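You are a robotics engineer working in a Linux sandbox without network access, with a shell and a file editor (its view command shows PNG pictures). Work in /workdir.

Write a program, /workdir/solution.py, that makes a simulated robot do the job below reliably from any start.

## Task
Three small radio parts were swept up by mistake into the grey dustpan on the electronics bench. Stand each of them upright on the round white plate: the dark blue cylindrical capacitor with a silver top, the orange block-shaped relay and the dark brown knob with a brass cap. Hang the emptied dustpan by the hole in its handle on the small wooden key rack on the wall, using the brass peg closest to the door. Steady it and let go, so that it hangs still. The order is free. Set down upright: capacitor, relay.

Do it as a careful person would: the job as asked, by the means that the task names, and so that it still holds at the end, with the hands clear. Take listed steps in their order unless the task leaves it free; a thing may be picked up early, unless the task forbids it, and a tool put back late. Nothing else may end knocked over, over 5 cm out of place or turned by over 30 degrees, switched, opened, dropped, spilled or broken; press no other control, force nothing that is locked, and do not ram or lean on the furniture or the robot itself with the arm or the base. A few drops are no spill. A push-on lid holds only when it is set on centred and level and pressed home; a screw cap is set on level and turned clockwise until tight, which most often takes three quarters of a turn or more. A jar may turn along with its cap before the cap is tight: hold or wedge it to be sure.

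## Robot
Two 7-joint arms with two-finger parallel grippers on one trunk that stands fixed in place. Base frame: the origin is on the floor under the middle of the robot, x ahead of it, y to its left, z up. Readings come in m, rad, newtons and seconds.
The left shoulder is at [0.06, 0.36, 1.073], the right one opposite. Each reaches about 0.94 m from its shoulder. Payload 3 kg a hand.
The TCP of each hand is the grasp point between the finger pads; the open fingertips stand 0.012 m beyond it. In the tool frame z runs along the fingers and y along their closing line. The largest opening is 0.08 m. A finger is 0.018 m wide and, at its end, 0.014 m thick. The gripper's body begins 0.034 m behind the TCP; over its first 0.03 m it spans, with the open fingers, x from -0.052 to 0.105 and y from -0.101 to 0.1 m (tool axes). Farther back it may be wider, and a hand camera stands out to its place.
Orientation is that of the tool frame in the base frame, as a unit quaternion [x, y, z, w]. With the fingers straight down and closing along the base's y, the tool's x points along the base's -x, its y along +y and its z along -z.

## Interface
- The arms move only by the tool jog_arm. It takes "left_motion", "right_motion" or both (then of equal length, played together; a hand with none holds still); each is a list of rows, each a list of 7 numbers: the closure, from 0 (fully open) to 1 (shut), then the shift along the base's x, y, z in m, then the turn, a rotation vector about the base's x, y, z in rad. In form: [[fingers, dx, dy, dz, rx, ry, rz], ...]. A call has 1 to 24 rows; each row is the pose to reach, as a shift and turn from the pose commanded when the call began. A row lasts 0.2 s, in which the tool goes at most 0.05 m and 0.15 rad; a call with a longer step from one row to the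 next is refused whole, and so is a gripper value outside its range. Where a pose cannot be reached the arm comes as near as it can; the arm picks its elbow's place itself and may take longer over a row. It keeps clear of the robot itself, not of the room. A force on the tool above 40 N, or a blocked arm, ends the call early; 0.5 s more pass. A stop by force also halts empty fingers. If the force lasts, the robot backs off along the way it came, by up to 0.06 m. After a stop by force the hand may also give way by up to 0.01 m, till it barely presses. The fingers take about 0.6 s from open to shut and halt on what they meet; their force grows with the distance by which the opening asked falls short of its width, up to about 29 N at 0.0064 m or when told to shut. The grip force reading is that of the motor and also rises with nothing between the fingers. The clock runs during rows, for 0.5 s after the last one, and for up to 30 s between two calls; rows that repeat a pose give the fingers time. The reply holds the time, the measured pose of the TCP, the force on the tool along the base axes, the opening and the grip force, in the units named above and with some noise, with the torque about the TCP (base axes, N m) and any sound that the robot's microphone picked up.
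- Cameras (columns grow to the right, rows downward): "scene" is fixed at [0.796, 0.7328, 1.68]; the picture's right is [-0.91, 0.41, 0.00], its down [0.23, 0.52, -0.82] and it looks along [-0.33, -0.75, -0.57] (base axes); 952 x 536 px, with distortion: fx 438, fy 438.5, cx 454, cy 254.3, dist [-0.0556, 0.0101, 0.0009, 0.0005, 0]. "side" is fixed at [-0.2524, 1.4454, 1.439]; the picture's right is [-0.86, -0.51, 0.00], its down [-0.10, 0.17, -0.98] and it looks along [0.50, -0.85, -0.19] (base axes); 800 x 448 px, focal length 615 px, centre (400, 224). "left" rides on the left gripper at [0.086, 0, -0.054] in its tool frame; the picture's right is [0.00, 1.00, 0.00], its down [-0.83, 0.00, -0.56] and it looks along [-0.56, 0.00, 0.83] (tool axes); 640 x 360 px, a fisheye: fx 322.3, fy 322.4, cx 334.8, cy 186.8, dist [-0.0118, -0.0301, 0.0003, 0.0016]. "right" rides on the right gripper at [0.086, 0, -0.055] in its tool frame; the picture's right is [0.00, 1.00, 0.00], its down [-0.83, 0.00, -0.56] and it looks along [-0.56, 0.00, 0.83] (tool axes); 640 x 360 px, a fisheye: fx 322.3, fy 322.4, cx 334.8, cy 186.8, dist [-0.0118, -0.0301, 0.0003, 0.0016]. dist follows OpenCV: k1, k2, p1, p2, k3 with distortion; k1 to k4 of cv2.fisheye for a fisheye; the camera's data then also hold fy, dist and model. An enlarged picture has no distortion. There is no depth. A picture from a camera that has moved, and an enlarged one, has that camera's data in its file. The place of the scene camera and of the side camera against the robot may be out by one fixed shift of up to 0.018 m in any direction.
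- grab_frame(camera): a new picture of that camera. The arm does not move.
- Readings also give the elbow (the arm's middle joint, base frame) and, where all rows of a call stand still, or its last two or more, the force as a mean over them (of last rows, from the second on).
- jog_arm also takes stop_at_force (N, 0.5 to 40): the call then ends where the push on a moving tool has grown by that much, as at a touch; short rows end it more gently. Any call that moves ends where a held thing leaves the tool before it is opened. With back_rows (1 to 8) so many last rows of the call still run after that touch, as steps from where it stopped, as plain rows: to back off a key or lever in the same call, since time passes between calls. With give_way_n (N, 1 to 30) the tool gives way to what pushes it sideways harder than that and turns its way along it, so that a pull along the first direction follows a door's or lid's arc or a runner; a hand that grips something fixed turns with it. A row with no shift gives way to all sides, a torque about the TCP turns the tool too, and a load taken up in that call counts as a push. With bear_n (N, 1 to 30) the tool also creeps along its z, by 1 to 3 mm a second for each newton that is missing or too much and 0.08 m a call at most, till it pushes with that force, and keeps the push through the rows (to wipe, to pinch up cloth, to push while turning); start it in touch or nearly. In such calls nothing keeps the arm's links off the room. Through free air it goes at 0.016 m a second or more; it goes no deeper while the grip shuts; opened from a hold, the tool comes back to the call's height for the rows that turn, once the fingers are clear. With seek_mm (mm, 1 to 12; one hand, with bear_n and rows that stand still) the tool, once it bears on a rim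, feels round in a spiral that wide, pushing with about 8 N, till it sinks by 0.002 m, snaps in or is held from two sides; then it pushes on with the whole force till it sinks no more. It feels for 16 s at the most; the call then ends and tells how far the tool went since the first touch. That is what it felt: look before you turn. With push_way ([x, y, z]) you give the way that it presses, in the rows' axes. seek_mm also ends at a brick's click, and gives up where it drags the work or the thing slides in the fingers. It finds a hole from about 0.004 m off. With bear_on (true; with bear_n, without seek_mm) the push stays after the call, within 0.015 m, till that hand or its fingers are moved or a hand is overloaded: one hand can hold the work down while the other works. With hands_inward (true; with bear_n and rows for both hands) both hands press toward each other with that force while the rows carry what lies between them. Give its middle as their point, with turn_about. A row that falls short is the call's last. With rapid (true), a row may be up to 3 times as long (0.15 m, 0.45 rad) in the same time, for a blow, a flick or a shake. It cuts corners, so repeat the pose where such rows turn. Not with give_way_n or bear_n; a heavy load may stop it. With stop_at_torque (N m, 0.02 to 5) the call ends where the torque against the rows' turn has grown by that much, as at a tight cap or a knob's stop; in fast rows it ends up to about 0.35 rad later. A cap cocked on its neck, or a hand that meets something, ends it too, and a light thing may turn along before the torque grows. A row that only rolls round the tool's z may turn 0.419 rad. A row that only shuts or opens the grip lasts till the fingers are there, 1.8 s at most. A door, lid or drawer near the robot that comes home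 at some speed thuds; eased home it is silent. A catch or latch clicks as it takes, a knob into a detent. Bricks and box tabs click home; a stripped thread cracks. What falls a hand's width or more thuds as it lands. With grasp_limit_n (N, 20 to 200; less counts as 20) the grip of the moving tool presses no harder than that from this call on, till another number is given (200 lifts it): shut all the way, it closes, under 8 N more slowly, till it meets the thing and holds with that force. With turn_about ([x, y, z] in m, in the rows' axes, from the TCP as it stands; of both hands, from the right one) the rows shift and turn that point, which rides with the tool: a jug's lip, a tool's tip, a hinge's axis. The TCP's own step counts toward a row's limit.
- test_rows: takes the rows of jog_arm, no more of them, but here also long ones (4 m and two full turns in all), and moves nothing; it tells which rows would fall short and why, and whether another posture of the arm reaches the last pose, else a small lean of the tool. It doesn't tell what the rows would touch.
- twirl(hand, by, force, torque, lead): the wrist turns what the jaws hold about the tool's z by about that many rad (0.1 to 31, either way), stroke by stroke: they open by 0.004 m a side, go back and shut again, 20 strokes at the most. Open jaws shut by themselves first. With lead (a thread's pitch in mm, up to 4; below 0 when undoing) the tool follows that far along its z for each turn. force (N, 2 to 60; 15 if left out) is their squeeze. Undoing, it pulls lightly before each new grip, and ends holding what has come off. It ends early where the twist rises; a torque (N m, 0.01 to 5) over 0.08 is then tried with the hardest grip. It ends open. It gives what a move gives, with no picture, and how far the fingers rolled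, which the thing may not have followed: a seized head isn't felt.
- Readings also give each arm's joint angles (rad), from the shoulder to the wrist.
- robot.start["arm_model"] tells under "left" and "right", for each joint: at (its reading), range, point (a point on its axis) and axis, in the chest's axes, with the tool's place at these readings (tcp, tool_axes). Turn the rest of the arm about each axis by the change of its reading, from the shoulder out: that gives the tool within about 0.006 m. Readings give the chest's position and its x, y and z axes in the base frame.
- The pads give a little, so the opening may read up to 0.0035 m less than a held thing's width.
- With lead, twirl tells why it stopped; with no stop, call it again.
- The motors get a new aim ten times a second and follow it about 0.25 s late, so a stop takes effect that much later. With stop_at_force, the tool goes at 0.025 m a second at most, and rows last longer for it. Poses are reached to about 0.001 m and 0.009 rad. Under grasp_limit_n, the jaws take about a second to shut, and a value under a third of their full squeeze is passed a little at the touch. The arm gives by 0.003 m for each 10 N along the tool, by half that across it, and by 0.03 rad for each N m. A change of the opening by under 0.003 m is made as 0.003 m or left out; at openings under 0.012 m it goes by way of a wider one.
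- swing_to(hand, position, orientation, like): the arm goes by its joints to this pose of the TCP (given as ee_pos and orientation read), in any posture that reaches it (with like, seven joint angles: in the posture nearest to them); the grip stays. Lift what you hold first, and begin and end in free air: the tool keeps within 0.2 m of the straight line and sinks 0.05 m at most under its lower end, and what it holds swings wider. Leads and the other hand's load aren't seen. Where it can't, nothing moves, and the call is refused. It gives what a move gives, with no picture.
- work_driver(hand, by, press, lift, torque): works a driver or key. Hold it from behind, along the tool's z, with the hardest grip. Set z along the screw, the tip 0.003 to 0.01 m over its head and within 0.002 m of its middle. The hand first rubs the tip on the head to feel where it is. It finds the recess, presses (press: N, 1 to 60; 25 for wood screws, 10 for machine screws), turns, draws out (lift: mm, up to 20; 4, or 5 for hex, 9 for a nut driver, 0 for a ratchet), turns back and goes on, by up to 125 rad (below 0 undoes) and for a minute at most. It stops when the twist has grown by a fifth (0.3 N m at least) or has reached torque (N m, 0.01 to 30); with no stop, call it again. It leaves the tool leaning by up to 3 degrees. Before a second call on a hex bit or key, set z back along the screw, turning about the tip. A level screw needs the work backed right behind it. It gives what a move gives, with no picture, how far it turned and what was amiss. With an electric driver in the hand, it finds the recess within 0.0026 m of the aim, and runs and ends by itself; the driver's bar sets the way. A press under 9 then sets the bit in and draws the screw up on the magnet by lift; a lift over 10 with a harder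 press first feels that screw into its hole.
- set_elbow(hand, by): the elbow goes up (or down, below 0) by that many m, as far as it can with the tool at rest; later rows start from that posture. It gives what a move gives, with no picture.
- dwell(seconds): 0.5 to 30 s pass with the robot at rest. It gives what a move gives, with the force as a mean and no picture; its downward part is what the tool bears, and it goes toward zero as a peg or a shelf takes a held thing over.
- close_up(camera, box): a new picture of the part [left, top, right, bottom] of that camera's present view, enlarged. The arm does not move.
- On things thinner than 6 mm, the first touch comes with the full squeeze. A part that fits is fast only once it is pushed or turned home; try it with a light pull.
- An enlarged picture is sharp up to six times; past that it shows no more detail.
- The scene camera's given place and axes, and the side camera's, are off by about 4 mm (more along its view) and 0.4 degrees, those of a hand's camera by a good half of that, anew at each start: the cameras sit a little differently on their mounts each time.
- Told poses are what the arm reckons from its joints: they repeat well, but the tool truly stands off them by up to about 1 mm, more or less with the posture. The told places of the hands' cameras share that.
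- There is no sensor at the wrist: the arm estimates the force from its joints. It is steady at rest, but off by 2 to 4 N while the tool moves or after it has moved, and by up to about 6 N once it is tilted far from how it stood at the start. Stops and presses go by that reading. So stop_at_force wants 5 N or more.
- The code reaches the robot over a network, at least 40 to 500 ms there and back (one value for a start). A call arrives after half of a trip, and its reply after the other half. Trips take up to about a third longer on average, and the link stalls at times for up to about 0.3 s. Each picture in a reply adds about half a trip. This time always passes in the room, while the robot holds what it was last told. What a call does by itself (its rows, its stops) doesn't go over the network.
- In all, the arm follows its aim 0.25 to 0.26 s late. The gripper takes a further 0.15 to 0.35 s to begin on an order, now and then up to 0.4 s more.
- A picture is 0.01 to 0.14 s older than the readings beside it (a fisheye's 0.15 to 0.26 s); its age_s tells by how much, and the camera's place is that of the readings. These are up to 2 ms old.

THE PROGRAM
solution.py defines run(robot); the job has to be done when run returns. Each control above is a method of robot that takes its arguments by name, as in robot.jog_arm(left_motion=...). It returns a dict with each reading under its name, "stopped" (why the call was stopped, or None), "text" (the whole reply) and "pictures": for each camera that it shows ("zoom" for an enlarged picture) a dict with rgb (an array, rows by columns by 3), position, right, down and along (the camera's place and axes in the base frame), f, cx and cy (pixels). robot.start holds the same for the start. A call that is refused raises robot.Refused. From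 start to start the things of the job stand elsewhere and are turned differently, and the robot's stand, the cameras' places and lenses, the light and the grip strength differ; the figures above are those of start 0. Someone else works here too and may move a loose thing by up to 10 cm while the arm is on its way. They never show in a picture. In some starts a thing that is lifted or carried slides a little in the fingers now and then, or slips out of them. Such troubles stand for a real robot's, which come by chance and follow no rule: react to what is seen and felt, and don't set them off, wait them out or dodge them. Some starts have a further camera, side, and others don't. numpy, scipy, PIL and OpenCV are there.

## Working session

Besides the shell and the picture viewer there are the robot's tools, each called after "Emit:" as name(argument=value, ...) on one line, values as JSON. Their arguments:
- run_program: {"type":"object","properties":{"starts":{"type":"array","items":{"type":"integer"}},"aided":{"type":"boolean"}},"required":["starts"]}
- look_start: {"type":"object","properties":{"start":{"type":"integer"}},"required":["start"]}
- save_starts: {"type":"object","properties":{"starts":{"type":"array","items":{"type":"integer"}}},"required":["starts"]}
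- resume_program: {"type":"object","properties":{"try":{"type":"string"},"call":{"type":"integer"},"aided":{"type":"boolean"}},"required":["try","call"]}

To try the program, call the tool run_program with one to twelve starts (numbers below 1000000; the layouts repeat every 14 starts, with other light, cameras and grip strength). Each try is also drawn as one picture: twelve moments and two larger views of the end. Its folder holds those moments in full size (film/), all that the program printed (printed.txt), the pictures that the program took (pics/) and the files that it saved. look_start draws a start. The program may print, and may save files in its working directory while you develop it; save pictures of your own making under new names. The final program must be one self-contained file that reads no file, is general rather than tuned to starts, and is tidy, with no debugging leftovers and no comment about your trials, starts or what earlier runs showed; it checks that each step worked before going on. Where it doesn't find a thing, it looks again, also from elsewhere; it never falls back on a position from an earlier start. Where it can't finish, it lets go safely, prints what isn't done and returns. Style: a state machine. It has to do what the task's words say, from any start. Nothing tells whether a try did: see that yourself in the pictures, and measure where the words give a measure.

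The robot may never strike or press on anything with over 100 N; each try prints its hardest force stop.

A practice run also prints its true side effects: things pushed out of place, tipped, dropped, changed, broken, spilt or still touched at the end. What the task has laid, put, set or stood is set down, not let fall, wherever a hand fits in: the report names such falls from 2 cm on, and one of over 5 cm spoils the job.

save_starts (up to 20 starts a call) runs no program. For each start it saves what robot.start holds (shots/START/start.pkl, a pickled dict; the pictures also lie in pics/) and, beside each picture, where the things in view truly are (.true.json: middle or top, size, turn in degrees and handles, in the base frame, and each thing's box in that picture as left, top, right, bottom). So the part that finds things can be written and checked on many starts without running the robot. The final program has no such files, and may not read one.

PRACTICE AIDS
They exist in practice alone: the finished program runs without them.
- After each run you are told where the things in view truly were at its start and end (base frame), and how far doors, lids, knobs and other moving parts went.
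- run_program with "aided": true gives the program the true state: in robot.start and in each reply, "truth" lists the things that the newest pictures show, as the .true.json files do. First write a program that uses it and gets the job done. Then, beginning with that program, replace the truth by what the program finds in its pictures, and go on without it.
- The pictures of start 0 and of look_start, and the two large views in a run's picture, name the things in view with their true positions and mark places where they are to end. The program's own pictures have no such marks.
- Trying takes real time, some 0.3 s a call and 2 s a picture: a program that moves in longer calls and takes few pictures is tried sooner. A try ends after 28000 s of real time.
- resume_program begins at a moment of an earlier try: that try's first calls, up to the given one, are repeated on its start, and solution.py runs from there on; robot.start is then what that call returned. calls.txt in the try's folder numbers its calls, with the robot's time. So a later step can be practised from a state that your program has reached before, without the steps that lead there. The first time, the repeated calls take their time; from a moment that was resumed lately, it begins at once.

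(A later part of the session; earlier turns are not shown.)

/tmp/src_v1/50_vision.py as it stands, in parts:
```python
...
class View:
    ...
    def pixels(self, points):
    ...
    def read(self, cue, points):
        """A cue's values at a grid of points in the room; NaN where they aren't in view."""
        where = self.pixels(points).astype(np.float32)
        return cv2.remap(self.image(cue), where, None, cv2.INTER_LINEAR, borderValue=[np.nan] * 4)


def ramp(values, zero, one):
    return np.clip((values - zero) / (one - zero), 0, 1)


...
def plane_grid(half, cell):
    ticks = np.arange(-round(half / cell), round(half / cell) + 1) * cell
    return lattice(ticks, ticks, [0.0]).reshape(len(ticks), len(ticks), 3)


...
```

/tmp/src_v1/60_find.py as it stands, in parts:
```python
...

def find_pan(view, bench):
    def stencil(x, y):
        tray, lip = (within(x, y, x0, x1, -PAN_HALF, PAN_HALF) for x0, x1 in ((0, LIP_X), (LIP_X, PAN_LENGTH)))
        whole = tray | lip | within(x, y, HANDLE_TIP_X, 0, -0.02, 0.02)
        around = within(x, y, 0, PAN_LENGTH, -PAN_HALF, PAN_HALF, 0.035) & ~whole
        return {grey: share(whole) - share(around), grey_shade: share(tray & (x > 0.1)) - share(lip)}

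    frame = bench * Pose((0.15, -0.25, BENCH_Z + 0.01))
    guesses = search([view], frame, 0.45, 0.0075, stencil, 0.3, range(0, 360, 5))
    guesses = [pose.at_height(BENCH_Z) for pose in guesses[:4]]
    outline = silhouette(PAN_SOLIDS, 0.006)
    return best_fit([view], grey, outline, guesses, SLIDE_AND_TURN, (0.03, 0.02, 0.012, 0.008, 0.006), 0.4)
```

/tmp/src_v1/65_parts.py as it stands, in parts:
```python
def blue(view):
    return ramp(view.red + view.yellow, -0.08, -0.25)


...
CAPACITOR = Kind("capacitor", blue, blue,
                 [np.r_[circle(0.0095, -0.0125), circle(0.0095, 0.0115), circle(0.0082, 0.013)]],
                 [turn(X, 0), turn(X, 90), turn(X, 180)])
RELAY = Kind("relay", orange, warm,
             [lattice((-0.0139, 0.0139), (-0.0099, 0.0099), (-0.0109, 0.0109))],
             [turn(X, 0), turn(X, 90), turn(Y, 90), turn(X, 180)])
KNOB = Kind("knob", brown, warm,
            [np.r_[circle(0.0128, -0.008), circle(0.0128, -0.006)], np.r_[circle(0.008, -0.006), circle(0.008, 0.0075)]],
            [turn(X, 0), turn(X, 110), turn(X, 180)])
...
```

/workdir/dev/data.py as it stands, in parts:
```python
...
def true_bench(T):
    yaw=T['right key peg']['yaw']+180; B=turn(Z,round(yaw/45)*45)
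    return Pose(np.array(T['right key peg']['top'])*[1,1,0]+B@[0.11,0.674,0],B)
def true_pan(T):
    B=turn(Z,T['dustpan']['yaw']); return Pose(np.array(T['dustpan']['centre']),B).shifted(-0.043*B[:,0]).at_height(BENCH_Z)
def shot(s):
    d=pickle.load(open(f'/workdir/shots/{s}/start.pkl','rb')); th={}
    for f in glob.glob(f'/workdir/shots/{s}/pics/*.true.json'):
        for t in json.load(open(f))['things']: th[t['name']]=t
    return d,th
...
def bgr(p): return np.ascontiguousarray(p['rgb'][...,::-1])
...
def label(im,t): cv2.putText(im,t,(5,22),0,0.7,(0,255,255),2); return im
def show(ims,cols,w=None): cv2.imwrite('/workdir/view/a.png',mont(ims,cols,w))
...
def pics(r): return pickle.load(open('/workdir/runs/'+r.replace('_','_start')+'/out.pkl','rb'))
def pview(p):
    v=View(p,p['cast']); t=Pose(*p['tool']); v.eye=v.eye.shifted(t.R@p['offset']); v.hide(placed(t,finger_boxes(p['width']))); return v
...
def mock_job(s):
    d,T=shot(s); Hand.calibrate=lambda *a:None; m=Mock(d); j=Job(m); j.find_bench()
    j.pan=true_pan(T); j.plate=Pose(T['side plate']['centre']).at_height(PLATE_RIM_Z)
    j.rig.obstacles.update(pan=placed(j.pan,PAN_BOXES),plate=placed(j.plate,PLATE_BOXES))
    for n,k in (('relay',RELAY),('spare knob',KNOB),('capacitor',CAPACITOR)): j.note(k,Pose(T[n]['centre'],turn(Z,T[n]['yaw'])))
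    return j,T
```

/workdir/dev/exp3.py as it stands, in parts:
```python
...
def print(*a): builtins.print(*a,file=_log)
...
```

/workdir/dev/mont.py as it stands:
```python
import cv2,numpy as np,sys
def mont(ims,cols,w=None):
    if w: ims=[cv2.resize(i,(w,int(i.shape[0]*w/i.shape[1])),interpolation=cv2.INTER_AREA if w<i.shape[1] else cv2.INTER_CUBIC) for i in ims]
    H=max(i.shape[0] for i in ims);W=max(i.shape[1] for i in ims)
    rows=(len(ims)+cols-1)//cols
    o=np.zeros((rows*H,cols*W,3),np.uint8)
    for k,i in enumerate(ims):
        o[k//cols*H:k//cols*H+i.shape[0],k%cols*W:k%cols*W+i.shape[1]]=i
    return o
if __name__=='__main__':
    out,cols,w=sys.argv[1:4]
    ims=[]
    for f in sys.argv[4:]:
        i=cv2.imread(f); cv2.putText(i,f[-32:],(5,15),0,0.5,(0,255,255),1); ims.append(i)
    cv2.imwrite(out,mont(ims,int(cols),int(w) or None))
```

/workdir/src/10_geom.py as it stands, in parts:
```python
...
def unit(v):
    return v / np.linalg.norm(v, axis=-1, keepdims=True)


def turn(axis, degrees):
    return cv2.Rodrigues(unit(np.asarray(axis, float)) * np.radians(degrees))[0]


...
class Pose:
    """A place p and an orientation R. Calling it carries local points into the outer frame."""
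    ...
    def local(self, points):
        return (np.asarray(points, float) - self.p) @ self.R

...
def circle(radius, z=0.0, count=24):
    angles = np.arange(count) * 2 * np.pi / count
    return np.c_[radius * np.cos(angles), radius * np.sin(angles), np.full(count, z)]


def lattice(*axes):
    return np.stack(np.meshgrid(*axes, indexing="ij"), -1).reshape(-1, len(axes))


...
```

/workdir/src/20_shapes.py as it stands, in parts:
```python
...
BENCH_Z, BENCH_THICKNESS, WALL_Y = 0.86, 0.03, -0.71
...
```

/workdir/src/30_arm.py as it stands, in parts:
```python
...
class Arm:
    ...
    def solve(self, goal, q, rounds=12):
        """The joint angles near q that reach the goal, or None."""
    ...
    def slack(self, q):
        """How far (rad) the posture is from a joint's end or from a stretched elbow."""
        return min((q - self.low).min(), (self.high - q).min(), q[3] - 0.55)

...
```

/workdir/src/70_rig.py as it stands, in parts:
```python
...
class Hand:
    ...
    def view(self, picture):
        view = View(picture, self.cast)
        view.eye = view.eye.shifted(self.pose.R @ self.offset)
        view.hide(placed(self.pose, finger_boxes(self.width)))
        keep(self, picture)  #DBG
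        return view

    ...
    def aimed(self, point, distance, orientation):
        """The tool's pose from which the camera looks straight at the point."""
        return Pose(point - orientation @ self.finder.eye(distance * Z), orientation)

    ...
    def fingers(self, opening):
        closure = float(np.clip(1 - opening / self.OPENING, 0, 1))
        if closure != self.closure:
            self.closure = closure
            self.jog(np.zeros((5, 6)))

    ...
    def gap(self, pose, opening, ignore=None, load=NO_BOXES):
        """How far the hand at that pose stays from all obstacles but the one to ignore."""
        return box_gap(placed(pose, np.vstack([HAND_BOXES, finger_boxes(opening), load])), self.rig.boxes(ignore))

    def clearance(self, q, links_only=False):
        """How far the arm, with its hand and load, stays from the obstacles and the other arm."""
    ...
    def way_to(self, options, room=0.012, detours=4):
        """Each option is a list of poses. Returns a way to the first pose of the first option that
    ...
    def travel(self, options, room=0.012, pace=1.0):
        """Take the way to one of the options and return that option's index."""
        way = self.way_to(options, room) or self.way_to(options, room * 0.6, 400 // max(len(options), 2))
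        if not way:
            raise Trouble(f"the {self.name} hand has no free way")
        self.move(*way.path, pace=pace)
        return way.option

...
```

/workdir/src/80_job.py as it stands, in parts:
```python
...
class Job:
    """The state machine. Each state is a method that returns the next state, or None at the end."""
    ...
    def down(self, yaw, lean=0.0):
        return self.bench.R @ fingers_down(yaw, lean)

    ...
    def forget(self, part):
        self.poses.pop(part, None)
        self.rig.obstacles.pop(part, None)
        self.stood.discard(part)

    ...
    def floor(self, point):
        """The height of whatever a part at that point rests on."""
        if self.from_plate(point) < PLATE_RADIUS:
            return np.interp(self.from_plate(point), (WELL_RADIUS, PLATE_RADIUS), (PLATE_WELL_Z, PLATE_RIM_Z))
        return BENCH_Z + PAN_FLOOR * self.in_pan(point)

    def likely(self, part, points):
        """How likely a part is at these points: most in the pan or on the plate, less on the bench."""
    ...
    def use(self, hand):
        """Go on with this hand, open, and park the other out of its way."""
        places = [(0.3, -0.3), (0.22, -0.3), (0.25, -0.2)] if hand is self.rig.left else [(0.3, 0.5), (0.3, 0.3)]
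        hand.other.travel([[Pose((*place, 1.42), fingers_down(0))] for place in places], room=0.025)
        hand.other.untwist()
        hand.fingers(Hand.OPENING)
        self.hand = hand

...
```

View /workdir/view/a.png

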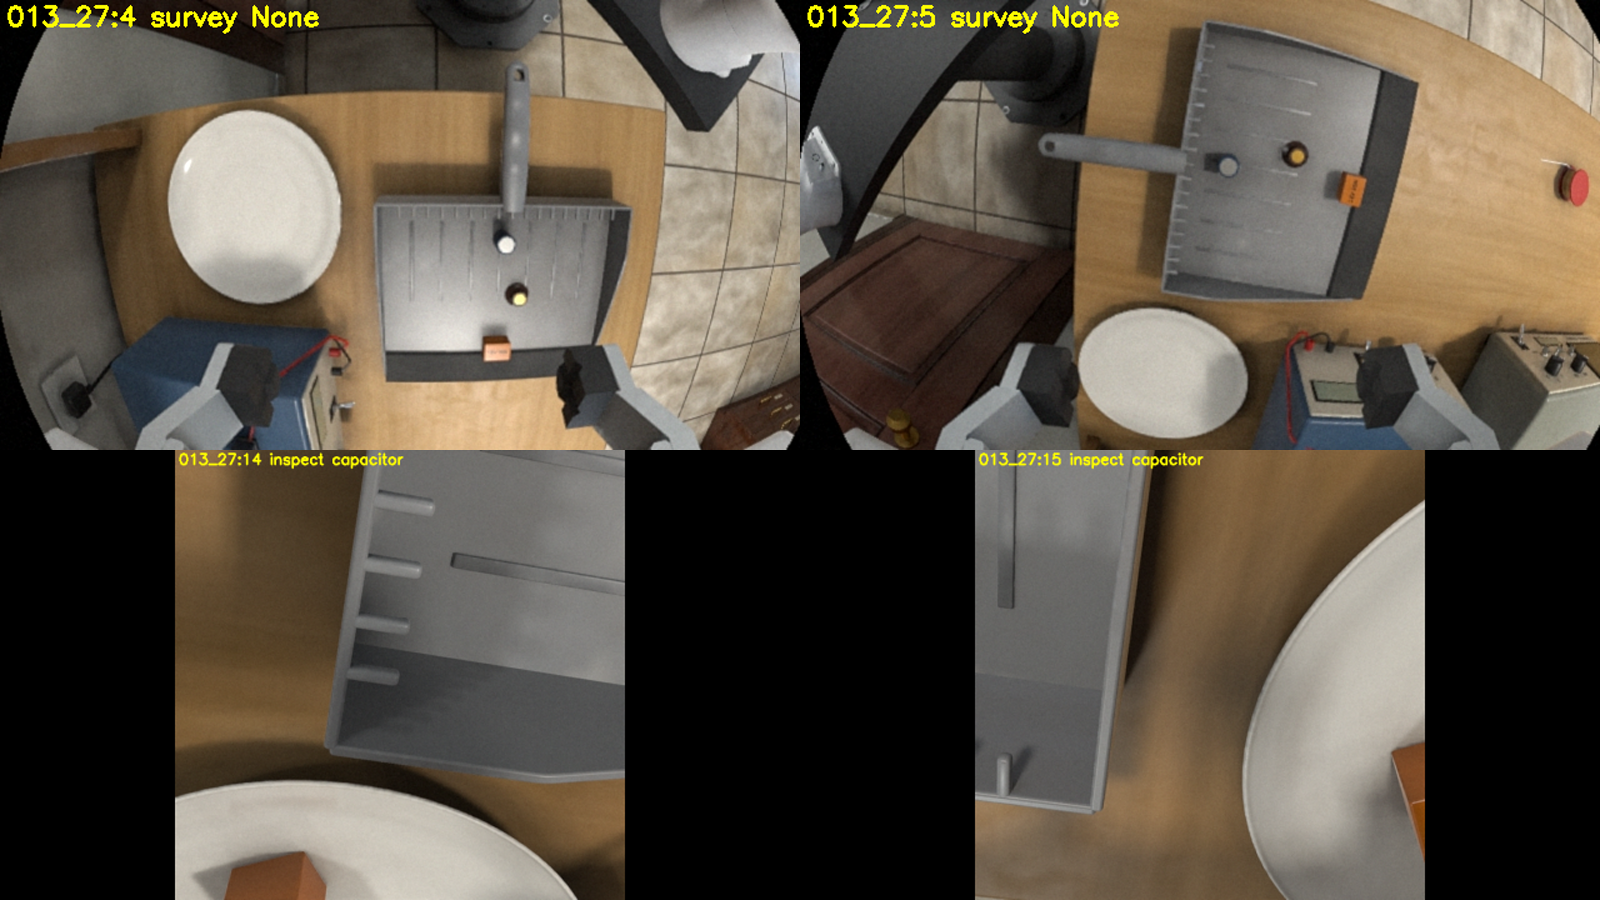

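```bash
cd /workdir && cat > dev/t14.py <<'E'
from data import *
R=[f'013_{s}' for s in range(20,32)]+['012_0','012_3','012_4']
ims=[]
for r in R:
    P=pics(r); sv=[p for p in P if p['state'].startswith('survey')][:2]
    print(r,'cast',sv[0]['cast'])
    for p in sv:
        v=pview(p); T=p['truth']; pan=true_pan(T)
        def col(pts):
            t=v.read(tone,np.array(pts)[None]); t=np.nanmedian(t[0],axis=0); return np.array([t[0]-t[1],t[1]-t[2],t.mean()-np.percentile(v.light,70)]).round(2)
        c=np.array(T['capacitor']['centre']); e=unit((v.eye.p-c)*[1,1,0])
        print('   floor',col(pan(lattice(np.linspace(.06,.16,8),np.linspace(-.1,.1,12),[0.003]))),'corner',col(pan(lattice([.01,.02,.03],[-.119],[0.01,.02,.03]))),'lip',col(pan(lattice([.19],np.linspace(-.1,.1,12),[0.003]))),'plate',col(np.array(T['side plate']['centre'])+circle(.03)),'sleeve',col([c+0.0095*turn(Z,a)@e+h*Z for a in(-30,0,30) for h in(-.006,0,.004)]))
        u=v.pixels(c).astype(int); im=bgr(p)[u[1]-25:u[1]+25,u[0]-25:u[0]+25]; ims.append(cv2.resize(im,(150,150),interpolation=cv2.INTER_CUBIC))
show(ims,10)
E
cd dev && python t14.py
```

```text
013_20 cast [ 0.072  0.02  -0.092]
   floor [-0.03 -0.07  0.12] corner [-0.05 -0.07 -0.37] lip [-0.03 -0.05 -0.72] plate [-0.03 -0.03  0.33] sleeve [-0.08 -0.13 -1.47]
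   floor [-0.03 -0.07  0.  ] corner [-0.04 -0.08 -0.75] lip [-0.03 -0.04 -0.69] plate [-0.03 -0.03  0.3 ] sleeve [-0.05 -0.11 -0.54]
013_21 cast [ 0.123  0.012 -0.134]
   floor [-0.04 -0.05  0.13] corner [-0.04 -0.07 -0.44] lip [-0.02 -0.06 -0.73] plate [-0.03 -0.05  0.45] sleeve [-0.04 -0.16 -1.68]
   floor [-0.03 -0.07 -0.02] corner [-0.02 -0.08 -0.8 ] lip [-0.03 -0.05 -0.69] plate [-0.03 -0.05  0.37] sleeve [-0.04 -0.16 -0.73]
013_22 cast [ 0.074  0.022 -0.095]
   floor [-0.04 -0.05  0.15] corner [-0.04 -0.08 -0.44] lip [-0.03 -0.06 -0.68] plate [-0.03 -0.03  0.35] sleeve [-0.11 -0.27 -1.44]
   floor [-0.03 -0.07 -0.01] corner [-0.06 -0.09 -0.73] lip [-0.03 -0.06 -0.7 ] plate [-0.03 -0.04  0.36] sleeve [-0.11 -0.16 -0.84]
013_23 cast [ 0.046  0.006 -0.063]
   floor [-0.01 -0.04  0.14] corner [-0.02 -0.04 -0.42] lip [-0.01 -0.03 -0.63] plate [-0.   -0.02  0.37] sleeve [-0.07 -0.17 -1.65]
   floor [ 0.   -0.05 -0.01] corner [-0.03 -0.06 -0.74] lip [ 0.   -0.05 -0.67] plate [-0.   -0.02  0.43] sleeve [-0.07 -0.16 -0.86]
013_24 cast [-0.023  0.027 -0.013]
   floor [-0.01 -0.05  0.12] corner [-0.02 -0.06 -0.28] lip [-0.01 -0.04 -0.66] plate [-0.   -0.02  0.39] sleeve [-0.14 -0.17 -1.38]
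   floor [-0.01 -0.05 -0.02] corner [-0.03 -0.06 -0.71] lip [-0.01 -0.04 -0.65] plate [-0.   -0.02  0.35] sleeve [-0.08 -0.1  -0.65]
013_25 cast [ 0.085  0.026 -0.125]
   floor [-0.01 -0.05  0.13] corner [-0.02 -0.05 -0.32] lip [-0.   -0.03 -0.65] plate [-0.   -0.03  0.47] sleeve [-0.1  -0.09 -1.46]
   floor [-0.01 -0.06 -0.03] corner [-0.02 -0.07 -0.73] lip [ 0.   -0.05 -0.73] plate [-0.   -0.03  0.44] sleeve [-0.08 -0.13 -0.73]
013_26 cast [ 0.122  0.008 -0.128]
   floor [-0.04 -0.06  0.13] corner [-0.04 -0.08 -0.39] lip [-0.01 -0.06 -0.67] plate [-0.03 -0.05  0.44] sleeve [-0.   -0.1  -1.34]
   floor [-0.03 -0.07 -0.03] corner [-0.04 -0.08 -0.74] lip [-0.02 -0.06 -0.69] plate [-0.03 -0.05  0.44] sleeve [-0.05 -0.13 -0.59]
013_27 cast [ 0.071  0.014 -0.084]
   floor [-0.04 -0.07  0.13] corner [-0.06 -0.09 -0.44] lip [-0.04 -0.07 -0.67] plate [-0.03 -0.04  0.36] sleeve [-0.1  -0.18 -1.53]
   floor [-0.03 -0.07 -0.01] corner [-0.06 -0.09 -0.68] lip [-0.05 -0.06 -0.66] plate [-0.03 -0.04  0.41] sleeve [-0.14 -0.16 -0.7 ]
013_28 cast [ 0.104  0.007 -0.112]
   floor [-0.03 -0.06  0.14] corner [-0.03 -0.07 -0.34] lip [-0.02 -0.06 -0.7 ] plate [-0.03 -0.04  0.37] sleeve [-0.07 -0.15 -1.53]
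   floor [-0.03 -0.07 -0.01] corner [-0.04 -0.08 -0.72] lip [-0.03 -0.04 -0.69] plate [-0.03 -0.04  0.38] sleeve [-0.04 -0.1  -0.53]
013_29 cast [ 0.103  0.015 -0.12 ]
   floor [-0.01 -0.05  0.13] corner [-0.03 -0.07 -0.38] lip [-0.02 -0.04 -0.68] plate [-0.03 -0.04  0.41] sleeve [-0.06 -0.2  -1.38]
   floor [-0.02 -0.06 -0.02] corner [-0.04 -0.06 -0.73] lip [-0.03 -0.04 -0.72] plate [-0.03 -0.04  0.44] sleeve [-0.09 -0.23 -0.83]
013_30 cast [ 0.07   0.009 -0.083]
   floor [-0.02 -0.06  0.17] corner [-0.02 -0.06 -0.36] lip [-0.02 -0.04 -0.65] plate [-0.01 -0.03  0.39] sleeve [-0.03 -0.21 -1.46]
   floor [-0.01 -0.06  0.  ] corner [-0.04 -0.06 -0.74] lip [-0.03 -0.05 -0.66] plate [-0.01 -0.02  0.36] sleeve [-0.06 -0.17 -0.74]
013_31 cast [ 0.078  0.011 -0.088]
   floor [-0.04 -0.08  0.15] corner [-0.05 -0.07 -0.32] lip [-0.03 -0.05 -0.7 ] plate [-0.04 -0.05  0.36] sleeve [-0.15 -0.2  -1.61]
   floor [-0.03 -0.08 -0.01] corner [-0.02 -0.09 -0.76] lip [-0.03 -0.07 -0.72] plate [-0.04 -0.04  0.39] sleeve [-0.11 -0.14 -0.77]
012_0 cast [ 0.098  0.009 -0.108]
   floor [-0.03 -0.06  0.14] corner [-0.03 -0.07 -0.33] lip [-0.01 -0.07 -0.67] plate [-0.02 -0.03  0.41] sleeve [-0.07 -0.19 -1.46]
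   floor [-0.03 -0.06 -0.01] corner [-0.04 -0.08 -0.73] lip [-0.02 -0.04 -0.72] plate [-0.03 -0.03  0.4 ] sleeve [-0.05 -0.1  -0.52]
012_3 cast [ 0.107  0.004 -0.121]
   floor [-0.01 -0.05  0.16] corner [-0.01 -0.07 -0.38] lip [ 0.   -0.05 -0.67] plate [-0.01 -0.02  0.31] sleeve [ 0.01 -0.15 -1.71]
   floor [-0.01 -0.05  0.01] corner [-0.01 -0.08 -0.72] lip [ 0.   -0.04 -0.68] plate [-0.01 -0.03  0.34] sleeve [-0.06 -0.2  -0.84]
012_4 cast [ 0.069 -0.    -0.071]
   floor [-0.01 -0.02  0.07] corner [-0.01 -0.04 -0.42] lip [ 0.01 -0.03 -0.73] plate [ 0.01 -0.    0.29] sleeve [-0.07 -0.2  -1.64]
   floor [-0.   -0.04 -0.05] corner [-0.02 -0.05 -0.77] lip [-0.   -0.02 -0.7 ] plate [-0.    0.    0.31] sleeve [-0.07 -0.18 -0.86]
```

View /workdir/view/a.png

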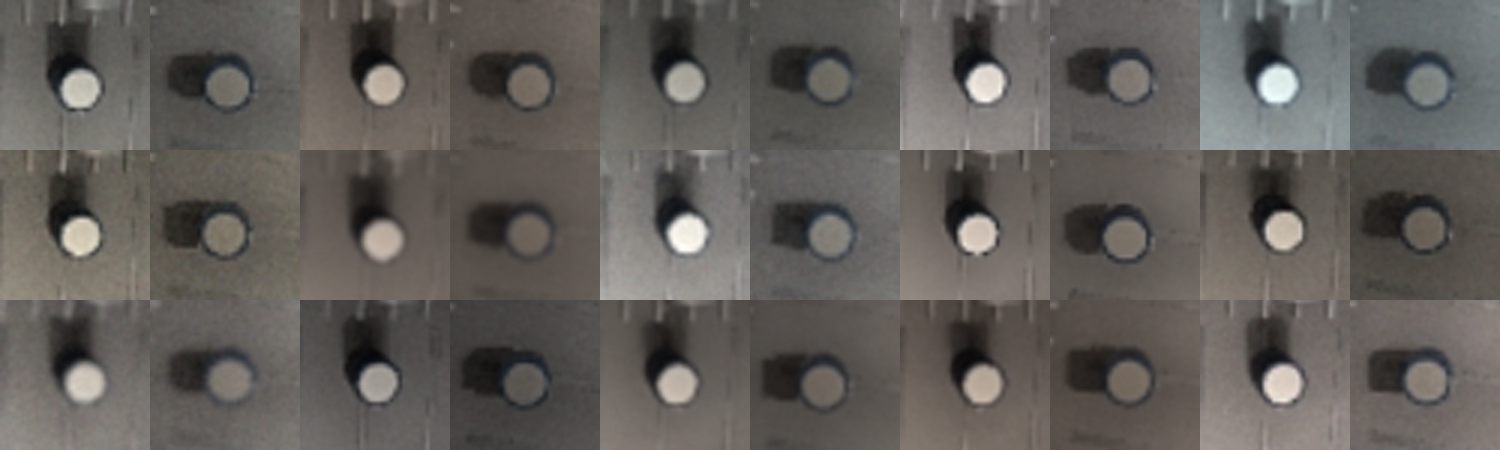

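```bash
cd /workdir && cat > dev/t15.py <<'E'
from data import *
R=[f'013_{s}' for s in range(20,32)]+['012_0','012_3','012_4']
ims=[]
for r in R:
    P=pics(r); sv=[p for p in P if p['state'].startswith('survey')][:2]
    v=pview(sv[0]); t=np.nanmedian(v.read(tone,(np.array(sv[0]['truth']['side plate']['centre'])+plane_grid(.05,.005))).reshape(-1,3),axis=0); d=t-t.mean()
    zs=[p for p in P if p['state']=='inspect capacitor' and np.linalg.norm(pview(p).pixels(np.array(p['truth']['capacitor']['centre']))-np.array(p['rgb'].shape[:2])/2)<120]
    for p in (zs[0],zs[-1]):
        p=dict(p); p['cast']=p['cast']+d; v=pview(p); c=np.array(p['truth']['capacitor']['centre']); u=v.pixels(c).astype(int); h=int(v.focal[0]*0.03/np.linalg.norm(c-v.eye.p))
        sl=np.s_[max(0,u[1]-h):u[1]+h,max(0,u[0]-h):u[0]+h]
        b=np.uint8(255*ramp(v.red+v.yellow,0,-0.5))[sl]
        ims+=[label(cv2.resize(bgr(p)[sl],(160,160)),r[4:]),cv2.resize(cv2.applyColorMap(b,cv2.COLORMAP_JET),(160,160))]
show(ims,12)
E
cd dev && python t15.py; cd ..; grep -h "read capacitor" runs/013_start2[0-6]/log.txt runs/013_start2[89]/log.txt runs/013_start3*/log.txt | sed 's/.*capacitor//' | awk '{print $(NF-2),$(NF-1),$NF}' | tr '\n' '|'; echo; grep -h "still there" runs/013*/log.txt | awk '{print $3}' | sort -n | tr '\n' ' '
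```

```text
0 0.9 0.69|0 0.96 0.71|0 0.85 0.61|0 0.89 0.64|0 0.87 0.55|90 0.49 0.01|90 0.49 0.01|90 0.5 0.07|0 0.89 0.67|0 0.84 0.63|0 0.89 0.67|1 0.9 0.68|0 0.9 0.66|0 0.73 0.51|0 0.69 0.53|0 0.71 0.6|0 0.7 0.49|0 0.72 0.53|0 0.72 0.58|0 0.7 0.53|0 0.72 0.53|0 0.71 0.59|0 0.86 0.62|0 0.92 0.71|0 0.91 0.67|0 0.91 0.68|0 0.78 0.62|0 0.92 0.73|0 0.9 0.66|0 0.93 0.72|0 0.92 0.66|0 0.88 0.65|0 0.95 0.71|0 0.89 0.66|0 0.94 0.68|
0.7 0.76 0.77 0.78 0.81 0.81 0.81 0.82 0.82 0.82 0.83 0.83 0.84 0.84 0.84 0.84 0.85 0.85 0.85 0.86 0.86 0.86 0.86 0.86 0.86 0.86 0.86 0.87 0.87 0.87 0.88 0.88 0.89 0.89 0.92 0.92 0.92 0.93 0.93 0.94 0.96 1.0 1.0 
```

View /workdir/view/a.png

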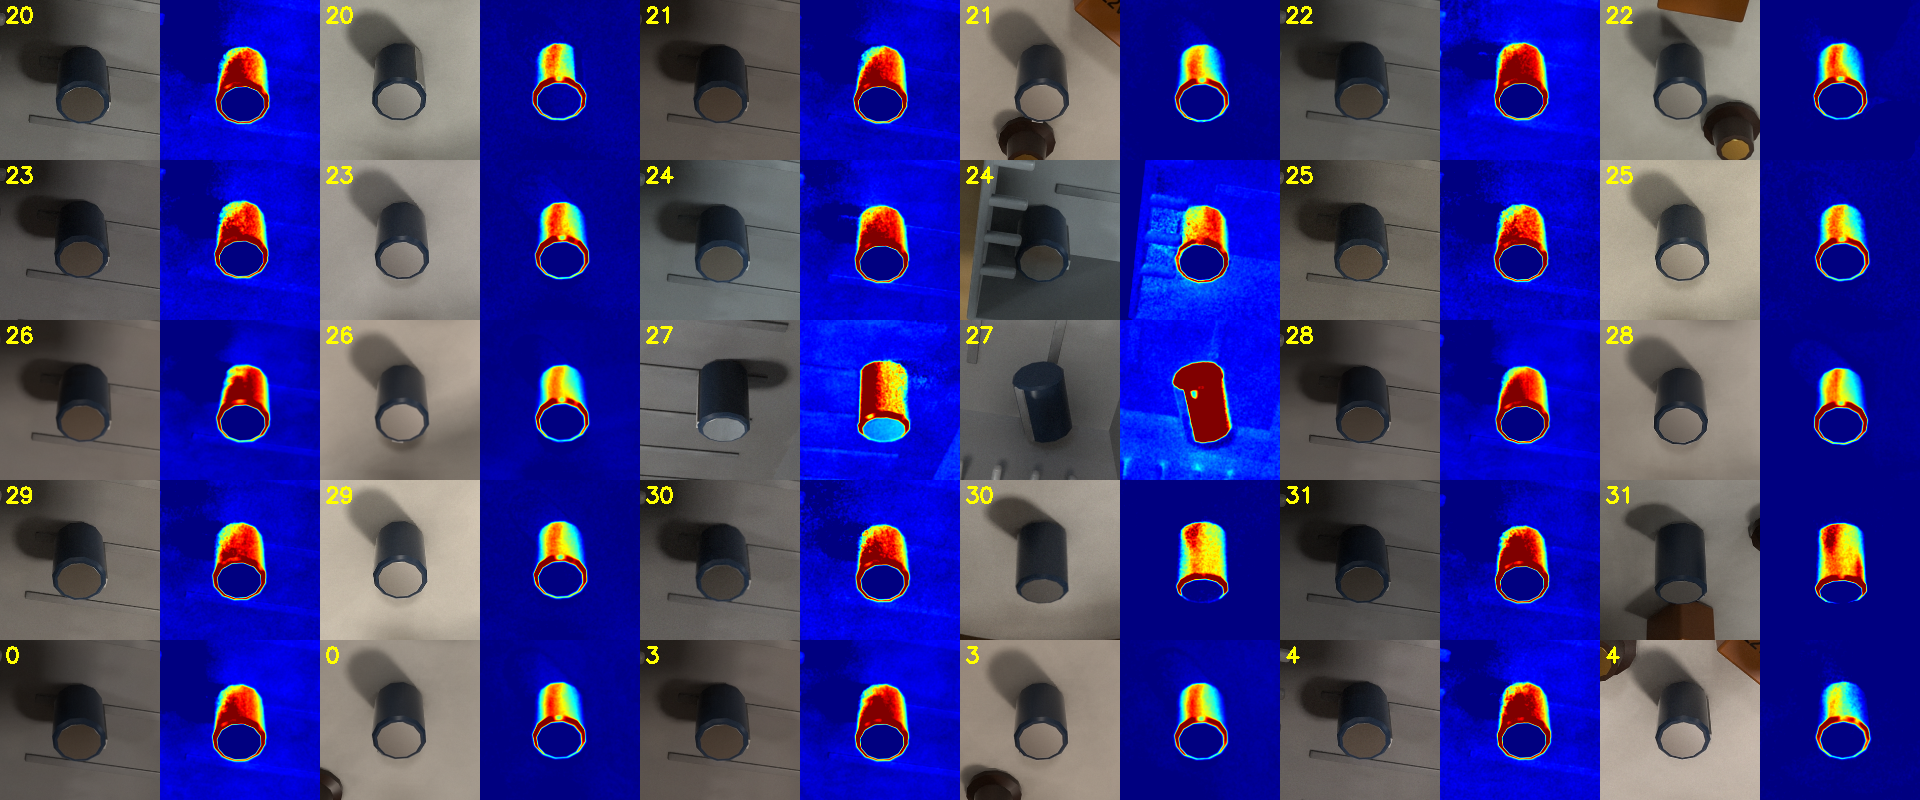

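```bash
cd /workdir && cp -r src /tmp/src_v2 && python - <<'E'
import re
def sub(f,a,b):
    s=open(f).read(); assert s.count(a)==1,(f,a); open(f,'w').write(s.replace(a,b))
sub('src/60_find.py','''def find_pan(view, bench):''','''def plate_tint(view, plate):
    """What is left of the colour cast, told by the white plate."""
    seen = np.nanmedian(view.read(tone, plate(plane_grid(0.05, 0.005))).reshape(-1, 3), axis=0)
    return np.nan_to_num(seen - seen.mean())


def find_pan(view, bench):''')
sub('src/65_parts.py','ramp(view.red + view.yellow, -0.08, -0.25)','ramp(view.red + view.yellow, -0.09, -0.23)')
E
cat > dev/t16.py <<'E'
from data import *
R=sys.argv[1:] or [f'013_{s}' for s in range(20,32)]+['012_0','012_3','012_4']
N={RELAY:'relay',KNOB:'spare knob',CAPACITOR:'capacitor'}
for r in R:
    P=pics(r); sv=[p for p in P if p['state'].startswith('survey')]
    T=sv[0]['truth']; d=plate_tint(pview(sv[0]),Pose(T['side plate']['centre']))
    o=[]
    for pair in (sv[:2],sv[-2:]):
        T=pair[-1]['truth']; j=Job.__new__(Job); j.bench=true_bench(shot(int(r[4:])%14)[1]) if 'right key peg' not in T else true_bench(T); j.pan=true_pan(T); j.plate=Pose(T['side plate']['centre']); j.hung=T['dustpan']['centre'][2]>1; j.decoys=[]
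        vs=[pview(dict(p,cast=p['cast']+d)) for p in pair]
        for k in N:
            grid=(j.bench*Pose((0.2,-0.3,BENCH_Z+0.015)))(plane_grid(0.36,0.002))
            seen=np.array([v.read(k.colour,grid) for v in vs]); c=(np.nansum(seen,0)/np.maximum(np.isfinite(seen).sum(0),1)).astype(np.float32)
            sc=(cv2.GaussianBlur(c,None,4)-1.5*cv2.GaussianBlur(c,None,12))*j.likely(k,grid)
            near=np.linalg.norm((grid-T[N[k]]['centre'])[...,:2],axis=-1)<0.025
            o.append(f"{sc[near].max():.2f}/{sc[~near].max():.2f}")
        o.append('|')
    print(r,*o)
E
cd dev && python t16.py; ls; cat t13.py t12.py
```

```text
013_20 0.35/0.07 0.29/0.07 0.13/0.00 | 0.51/0.05 0.35/0.21 0.23/0.00 |
013_21 0.32/0.11 0.30/0.06 0.09/0.00 | 0.51/0.08 0.33/0.18 0.27/0.00 |
013_22 0.30/0.06 0.27/0.08 0.13/0.00 | 0.50/0.06 0.30/0.17 0.32/0.01 |
013_23 0.32/0.05 0.29/0.06 0.12/0.00 | 0.52/0.08 0.34/0.20 0.37/0.00 |
013_24 0.31/0.02 0.21/0.10 0.13/0.01 | 0.50/0.06 0.30/0.16 0.16/0.01 |
013_25 0.34/0.04 0.27/0.06 0.10/0.01 | 0.52/0.08 0.29/0.13 0.33/0.01 |
013_26 0.32/0.08 0.27/0.09 0.03/0.00 | 0.52/0.08 0.30/0.16 0.30/0.00 |
013_27 0.31/0.04 0.25/0.08 0.14/0.02 | 0.52/0.04 0.31/0.17 0.37/0.00 |
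013_28 0.35/0.09 0.32/0.06 0.11/0.00 | 0.52/0.09 0.37/0.21 0.37/0.00 |
013_29 0.32/0.10 0.28/0.06 0.07/0.00 | 0.52/0.08 0.34/0.14 0.35/0.00 |
013_30 0.30/0.06 0.25/0.09 0.09/0.00 | 0.52/0.04 0.26/0.19 0.33/0.00 |
013_31 0.33/0.04 0.31/0.06 0.12/0.00 | 0.51/0.13 0.32/0.08 0.34/0.00 |
012_0 0.33/0.12 0.28/0.08 0.11/0.00 | 0.52/0.12 0.35/0.15 0.28/0.00 |
012_3 0.33/0.04 0.29/0.06 0.08/0.00 | 0.52/0.04 0.36/0.11 0.32/0.00 |
012_4 0.33/0.06 0.30/0.06 0.12/0.00 | 0.52/0.08 0.32/0.19 0.17/0.00 |
build.sh
col.py
data.py
exp1.py
exp2.py
exp3.py
head.py
lib0.py
mont.py
multi.py
pics.py
proto.py
reach.py
room.py
show.py
t1.py
t10.py
t11.py
t12.py
t13.py
t14.py
t15.py
t16.py
t2.py
t3.py
t4.py
t5.py
t6.py
t7.py
t8.py
t9.py
tri.py
wrap.py
from t12 import *
from multiprocessing import Pool
def case(a):
    s,k,x,y,rest,yaw=a
    j,T=mock_job(s); j.use(j.bench_hand); h=j.hand; part=j.PARTS[k]
    for pt,d,yy,l in j.OVERVIEWS[:2]: h.travel([[h.aimed(j.bench((*pt,BENCH_Z)),d,j.down(yy,l))]])
    for o,sp in zip([p for p in j.PARTS if p is not part],Pose(j.plate.p,j.bench.R@turn(Z,120))(circle(0.04,-0.002,3))): j.note(o,Pose(sp))
    R=j.pan.R@turn(Z,yaw)@part.rests[rest]; p=j.pan((x,y,0)); p[2]=j.floor(p)-(part.points@R[2]).min(); j.note(part,Pose(p,R))
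    try: return a,do_part(j,part)
    except Trouble as e: return a,str(e)
if __name__=='__main__':
    j,T=mock_job(4); j.use(j.bench_hand); h=j.hand
    for pt,d,y,l in j.OVERVIEWS[:2]: h.travel([[h.aimed(j.bench((*pt,BENCH_Z)),d,j.down(y,l))]])
    print(*[do_part(j,p) for p in j.PARTS],sep=' | ')
    C=[(0,k,x,y,0,0) for k in (1,2) for x,y in ((0.025,-0.06),(0.017,-0.06),(0.06,-0.104),(0.02,-0.1),(0.03,-0.137),(0.02,0))]
    C+=[(0,k,x,y,1,yaw) for k in (0,2) for x,y,yaw in ((0.1,0,0),(0.1,-0.06,90),(0.03,-0.06,40),(0.06,-0.1,180),(-0.01,-0.24,50),(0.05,-0.15,130))]
    for a,r in Pool(os.cpu_count()).imap(case,C): print(a,r)
from data import *
def do_part(j,part):
    h=j.hand; j.part=part; pose=j.poses[part]; t0=time.time()
    h.travel([[h.aimed(pose.p,0.18,j.down(y))] for y in (-80,-110,-50,-20)])
    h.untwist()
    for n,(grip,landings) in enumerate(j.plans(pose)):
        way=h.way_to([grip.path]); landings=way and j.in_reach(way.posture,landings)
        if landings: break
    else: return f'{part.name} FAIL {time.time()-t0:.0f}s'
    h.move(*way.path); h.fingers(0.02); j.forget(part); h.load=placed(grip.pose.inverse()*pose,part.box)
    L=landings[h.travel([[t.shifted(j.HOVER*Z),t] for t in landings],room=0.008)]
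    j.note(part,L*grip.pose.inverse()*pose); h.load=NO_BOXES; h.fingers(0.08)
    d=j.bench.R.T@(j.poses[part].p-j.plate.p)
    h.travel([[h.aimed(j.poses[part].p,f,j.down(y,l))] for y in (-20,-50,10,-80) for f,l in ((0.18,0),(0.15,0),(0.2,-20))])
    return f'{part.name} #{n} lean {grip.lean} path {len(grip.path)} at {heading(d):.0f}/{np.hypot(*d[:2])*1e3:.0f} tilt {tilt(j.poses[part].R[:,2]):.0f} {time.time()-t0:.0f}s'
if __name__=='__main__':
  for s in (0,3,4,10,12,13):
    j,T=mock_job(s); j.use(j.bench_hand); h=j.hand
    for pt,d,y,l in j.OVERVIEWS[:2]: h.travel([[h.aimed(j.bench((*pt,BENCH_Z)),d,j.down(y,l))]])
    print(s,*[do_part(j,p) for p in j.PARTS],sep=' | ')
```

```bash
cd /workdir && cat > dev/t17.py <<'E'
from data import *
from multiprocessing import Pool
def case(s):
    j,T=mock_job(s); j.use(j.bench_hand); h=j.hand; out=[]
    for p in j.PARTS: j.forget(p)
    for pt,d,yy,l in j.OVERVIEWS[:1]: h.travel([[h.aimed(j.bench((*pt,BENCH_Z)),d,j.down(yy,l))]])
    h.fingers(0.035)
    out.append(f'layout {s} shoulder {j.bench.local(h.arm.points[1])} pan {j.bench.local(j.pan.p)} ranges {h.arm.low} {h.arm.high}')
    out.append(' '*14+''.join(f'{y:>9}' for y in range(-180,180,30)))
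    for x,y in [(0.21,-0.19),(0.25,-0.19),(0.25,-0.13),(0.36,-0.19),(0.36,-0.1),(0.42,-0.15),(0.2,-0.035),(0.06,-0.06)]:
        p=j.bench((x,y,0)); p[2]=j.floor(p)+0.0175; row=f'{x:6} {y:6} '
        for yaw in range(-180,180,30):
            w=h.way_to([[Pose(p+0.06*Z,j.down(yaw))]])
            if not w: row+='        -'; continue
            res=[]
            for sg in(-1,1):
                q=w.posture; best=0; why=' '
                for l in range(0,61,4):
                    t=Pose(p,j.down(yaw,sg*l))
                    if h.gap(t,0.035)<0.0015: why='h'; break
                    q=h.arm.solve(t,q,30)
                    if q is None or h.arm.slack(q)<0.05: why='k'; break
                    if h.clearance(q,True)<0.01: why='l'; break
                    best=l
                res.append(f'{best:2}{why}')
            row+='  '+'/'.join(res)
        out.append(row)
    return '\n'.join(out)
if __name__=='__main__':
    for r in Pool(2).imap(case,(0,3,4,10)): print(r)
E
cd dev && python t17.py
```

```text
layout 0 shoulder [-0.101  0.203  1.073] pan [ 0.112 -0.189  0.86 ] ranges [-2.862 -1.728 -2.862  0.105 -2.862 -0.576 -3.648] [2.862 1.728 2.862 3.037 2.862 3.124 2.077]
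                   -180     -150     -120      -90      -60      -30        0       30       60       90      120      150
  0.21  -0.19   32h/32h  32h/20h  32h/ 8h   0h/ 0h   8h/36l   8h/40h   8h/52h   8h/40h   0k/44h        -  28h/ 8h  32h/20h
  0.25  -0.19         -  32h/48h  32h/36h  20h/32l  24h/36l  24h/52h  16h/52h  24h/52h   4k/52h        -  32h/36h  32h/48h
  0.25  -0.13   32h/36h  32h/20h  32h/36h  32h/44l  32h/48l   8h/52h  16h/52h  20h/48h   4k/36h        -  32h/12k  32h/28h
  0.36  -0.19   32h/52h  32h/52h  32h/36l  32h/32l  28h/36l  28h/52h  28h/52h  28h/52h  16k/52h        -  32h/24k  32h/36l
  0.36   -0.1   32h/44h  32h/52h  32h/52h  36h/48l  32h/52h  28h/52h  28h/52h  28h/52h  16k/52h        -  32h/ 4k  32h/40k
  0.42  -0.15   32h/52h  32h/52h  32h/44l  32h/40l  32h/44l  28h/44k  28h/52h  28h/52h  24k/52h        -  32h/20k  32h/40l
   0.2 -0.035    0h/ 0h   0h/ 0h   0h/ 0h  60 /12h   0h/ 0h   0h/ 0h   0h/ 0h   0h/ 0h   0h/ 0h        -   0h/ 0h   0h/ 0h
  0.06  -0.06    0k/ 0k   0k/ 0k   0k/ 0k   0k/ 0k   0k/ 0k   0k/ 0k   0k/ 0k   0k/ 0k   0k/ 0k        -   0k/ 0k   0k/ 0k
layout 3 shoulder [-0.152  0.201  1.073] pan [ 0.11  -0.191  0.86 ] ranges [-2.862 -1.728 -2.862  0.105 -2.862 -0.576 -3.648] [2.862 1.728 2.862 3.037 2.862 3.124 2.077]
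                   -180     -150     -120      -90      -60      -30        0       30       60       90      120      150
  0.21  -0.19   32h/32h  32h/24h  28h/ 8h   0h/ 0h   8h/36l   8h/40h   8h/52h   8h/40h   4k/44h        -  32h/ 8h  32h/24h
  0.25  -0.19         -  32h/48h  32h/40h  20h/32l  20h/36l  24h/52h  16h/52h  24h/52h   8k/48h        -  32h/40h  32h/36k
  0.25  -0.13   32h/36h  32h/20h  32h/40h  32h/44l  32h/48l   8h/52h  16h/52h  20h/48h   8k/40h        -  32h/12k  32h/28h
  0.36  -0.19   32h/52h  32h/52h  32h/36l  32h/32l  28h/36l  28h/40k  28h/52h  28h/52h  24k/52h        -  32h/44k  32h/36l
  0.36   -0.1   32h/44h  32h/52h  32h/52h  36h/48l  32h/52h  32h/52h  28h/52h  28h/52h  24k/52h        -  32h/ 8k  32h/40k
  0.42  -0.15   32h/52h  32h/52h  32h/44l  32h/40l  32h/36k  28h/32k  28h/40k  28h/52h  32h/52h        -  32h/32k  32h/44l
   0.2 -0.035    0h/ 0h   0h/ 0h  60 / 4h  60 /16h   4h/ 0h   0h/ 0h   0h/ 0h   0h/ 0h   4h/56h        -   0k/ 0k   0h/ 0h
  0.06  -0.06    8h/60    0h/20h   0h/ 0h   8k/ 0h   4k/12h   4k/12h   8k/12h  20h/ 0h   0h/ 0h        -   8h/ 4k  20h/ 4k
layout 4 shoulder [-0.35  -0.466  1.073] pan [ 0.1   -0.189  0.86 ] ranges [-2.862 -1.728 -2.862  0.105 -2.862 -0.576 -3.648] [2.862 1.728 2.862 3.037 2.862 3.124 2.077]
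                   -180     -150     -120      -90      -60      -30        0       30       60       90      120      150
  0.21  -0.19    0l/ 0l   0l/ 0l        -        -   8h/12l   8h/ 8l   8h/12l   8h/44h   8h/44h   0h/ 0h   0l/ 8h   0l/ 0l
  0.25  -0.19    0l/ 0l        -        -   0k/ 0k  24h/ 4l  32h/ 4l  24h/ 8l  32h/36k   0l/ 0l   0l/ 0l   0l/ 0l   0l/ 0l
  0.25  -0.13    0l/ 0l        -        -        -  28k/16l   8h/16l  24h/32k  24h/28k  12l/32k   4l/32h   0l/32h   0l/ 0l
  0.36  -0.19         -        -        -   4k/ 4l  28h/ 0l        -        -        -        -        -        -        -
  0.36   -0.1         -        -        -        -  32h/20k  32h/ 0k  28h/ 0k  28h/ 0k   4l/ 0k   4l/ 0k  16k/36k        -
  0.42  -0.15         -        -        -        -        -        -        -        -        -        -        -        -
   0.2 -0.035    0h/ 0h   0h/ 0h   0l/ 0l        -   4h/ 0h   0h/ 0h   0h/ 0h   0h/ 0h   4h/28k  16h/40k   0h/ 4h   0h/ 0h
  0.06  -0.06   12h/60    0h/ 4h   0h/ 0h        -   0k/ 4h  24k/12h  36k/12h   4h/ 0h   0h/ 0h   0h/ 0h   4h/52h  20h/52h
layout 10 shoulder [-0.052  0.148  1.073] pan [ 0.11  -0.194  0.86 ] ranges [-2.862 -1.728 -2.862  0.105 -2.862 -0.576 -3.648] [2.862 1.728 2.862 3.037 2.862 3.124 2.077]
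                   -180     -150     -120      -90      -60      -30        0       30       60       90      120      150
  0.21  -0.19   32h/32h  32h/20h  24h/ 8h   0h/ 0h   8h/36l   8h/44h   8h/52h   8h/40h   0k/40h        -  32h/ 8h  32h/20h
  0.25  -0.19   32h/44l  32h/48h  32h/40h  20h/32l  20h/36l  24h/52h  16h/52h  20k/52h   4k/48h        -  32h/12k  32h/48h
  0.25  -0.13   32h/36h  32h/20h  32h/40h  28h/44l  32h/48l   8h/52h  16h/52h  20h/48h   4k/40h        -  32h/12k  32h/28h
  0.36  -0.19   32h/52h  32h/52h  32h/36l  32h/32l  28h/36l  28h/52h  28h/52h  28h/52h  12k/52h        -  32h/ 4k        -
  0.36   -0.1   32h/40k  32h/52h  32h/52h  36h/48l  32h/52h  32h/52h  28h/52h  28h/52h  16k/52h        -        -  32h/20k
  0.42  -0.15   32h/48l  32h/52h  32h/44l  32h/40l  32h/44l  28h/52h  28h/52h  28h/52h  20k/52h        -        -  32h/40k
   0.2 -0.035    0h/ 0h   0h/ 0h   0k/ 0k   0k/ 0k   0k/ 0k   0h/ 0h   0h/ 0h   0h/ 0h   0k/ 0k        -   0h/ 0k   0h/ 0h
  0.06  -0.06         -        -        -        -        -        -        -        -        -        -        -        -
```

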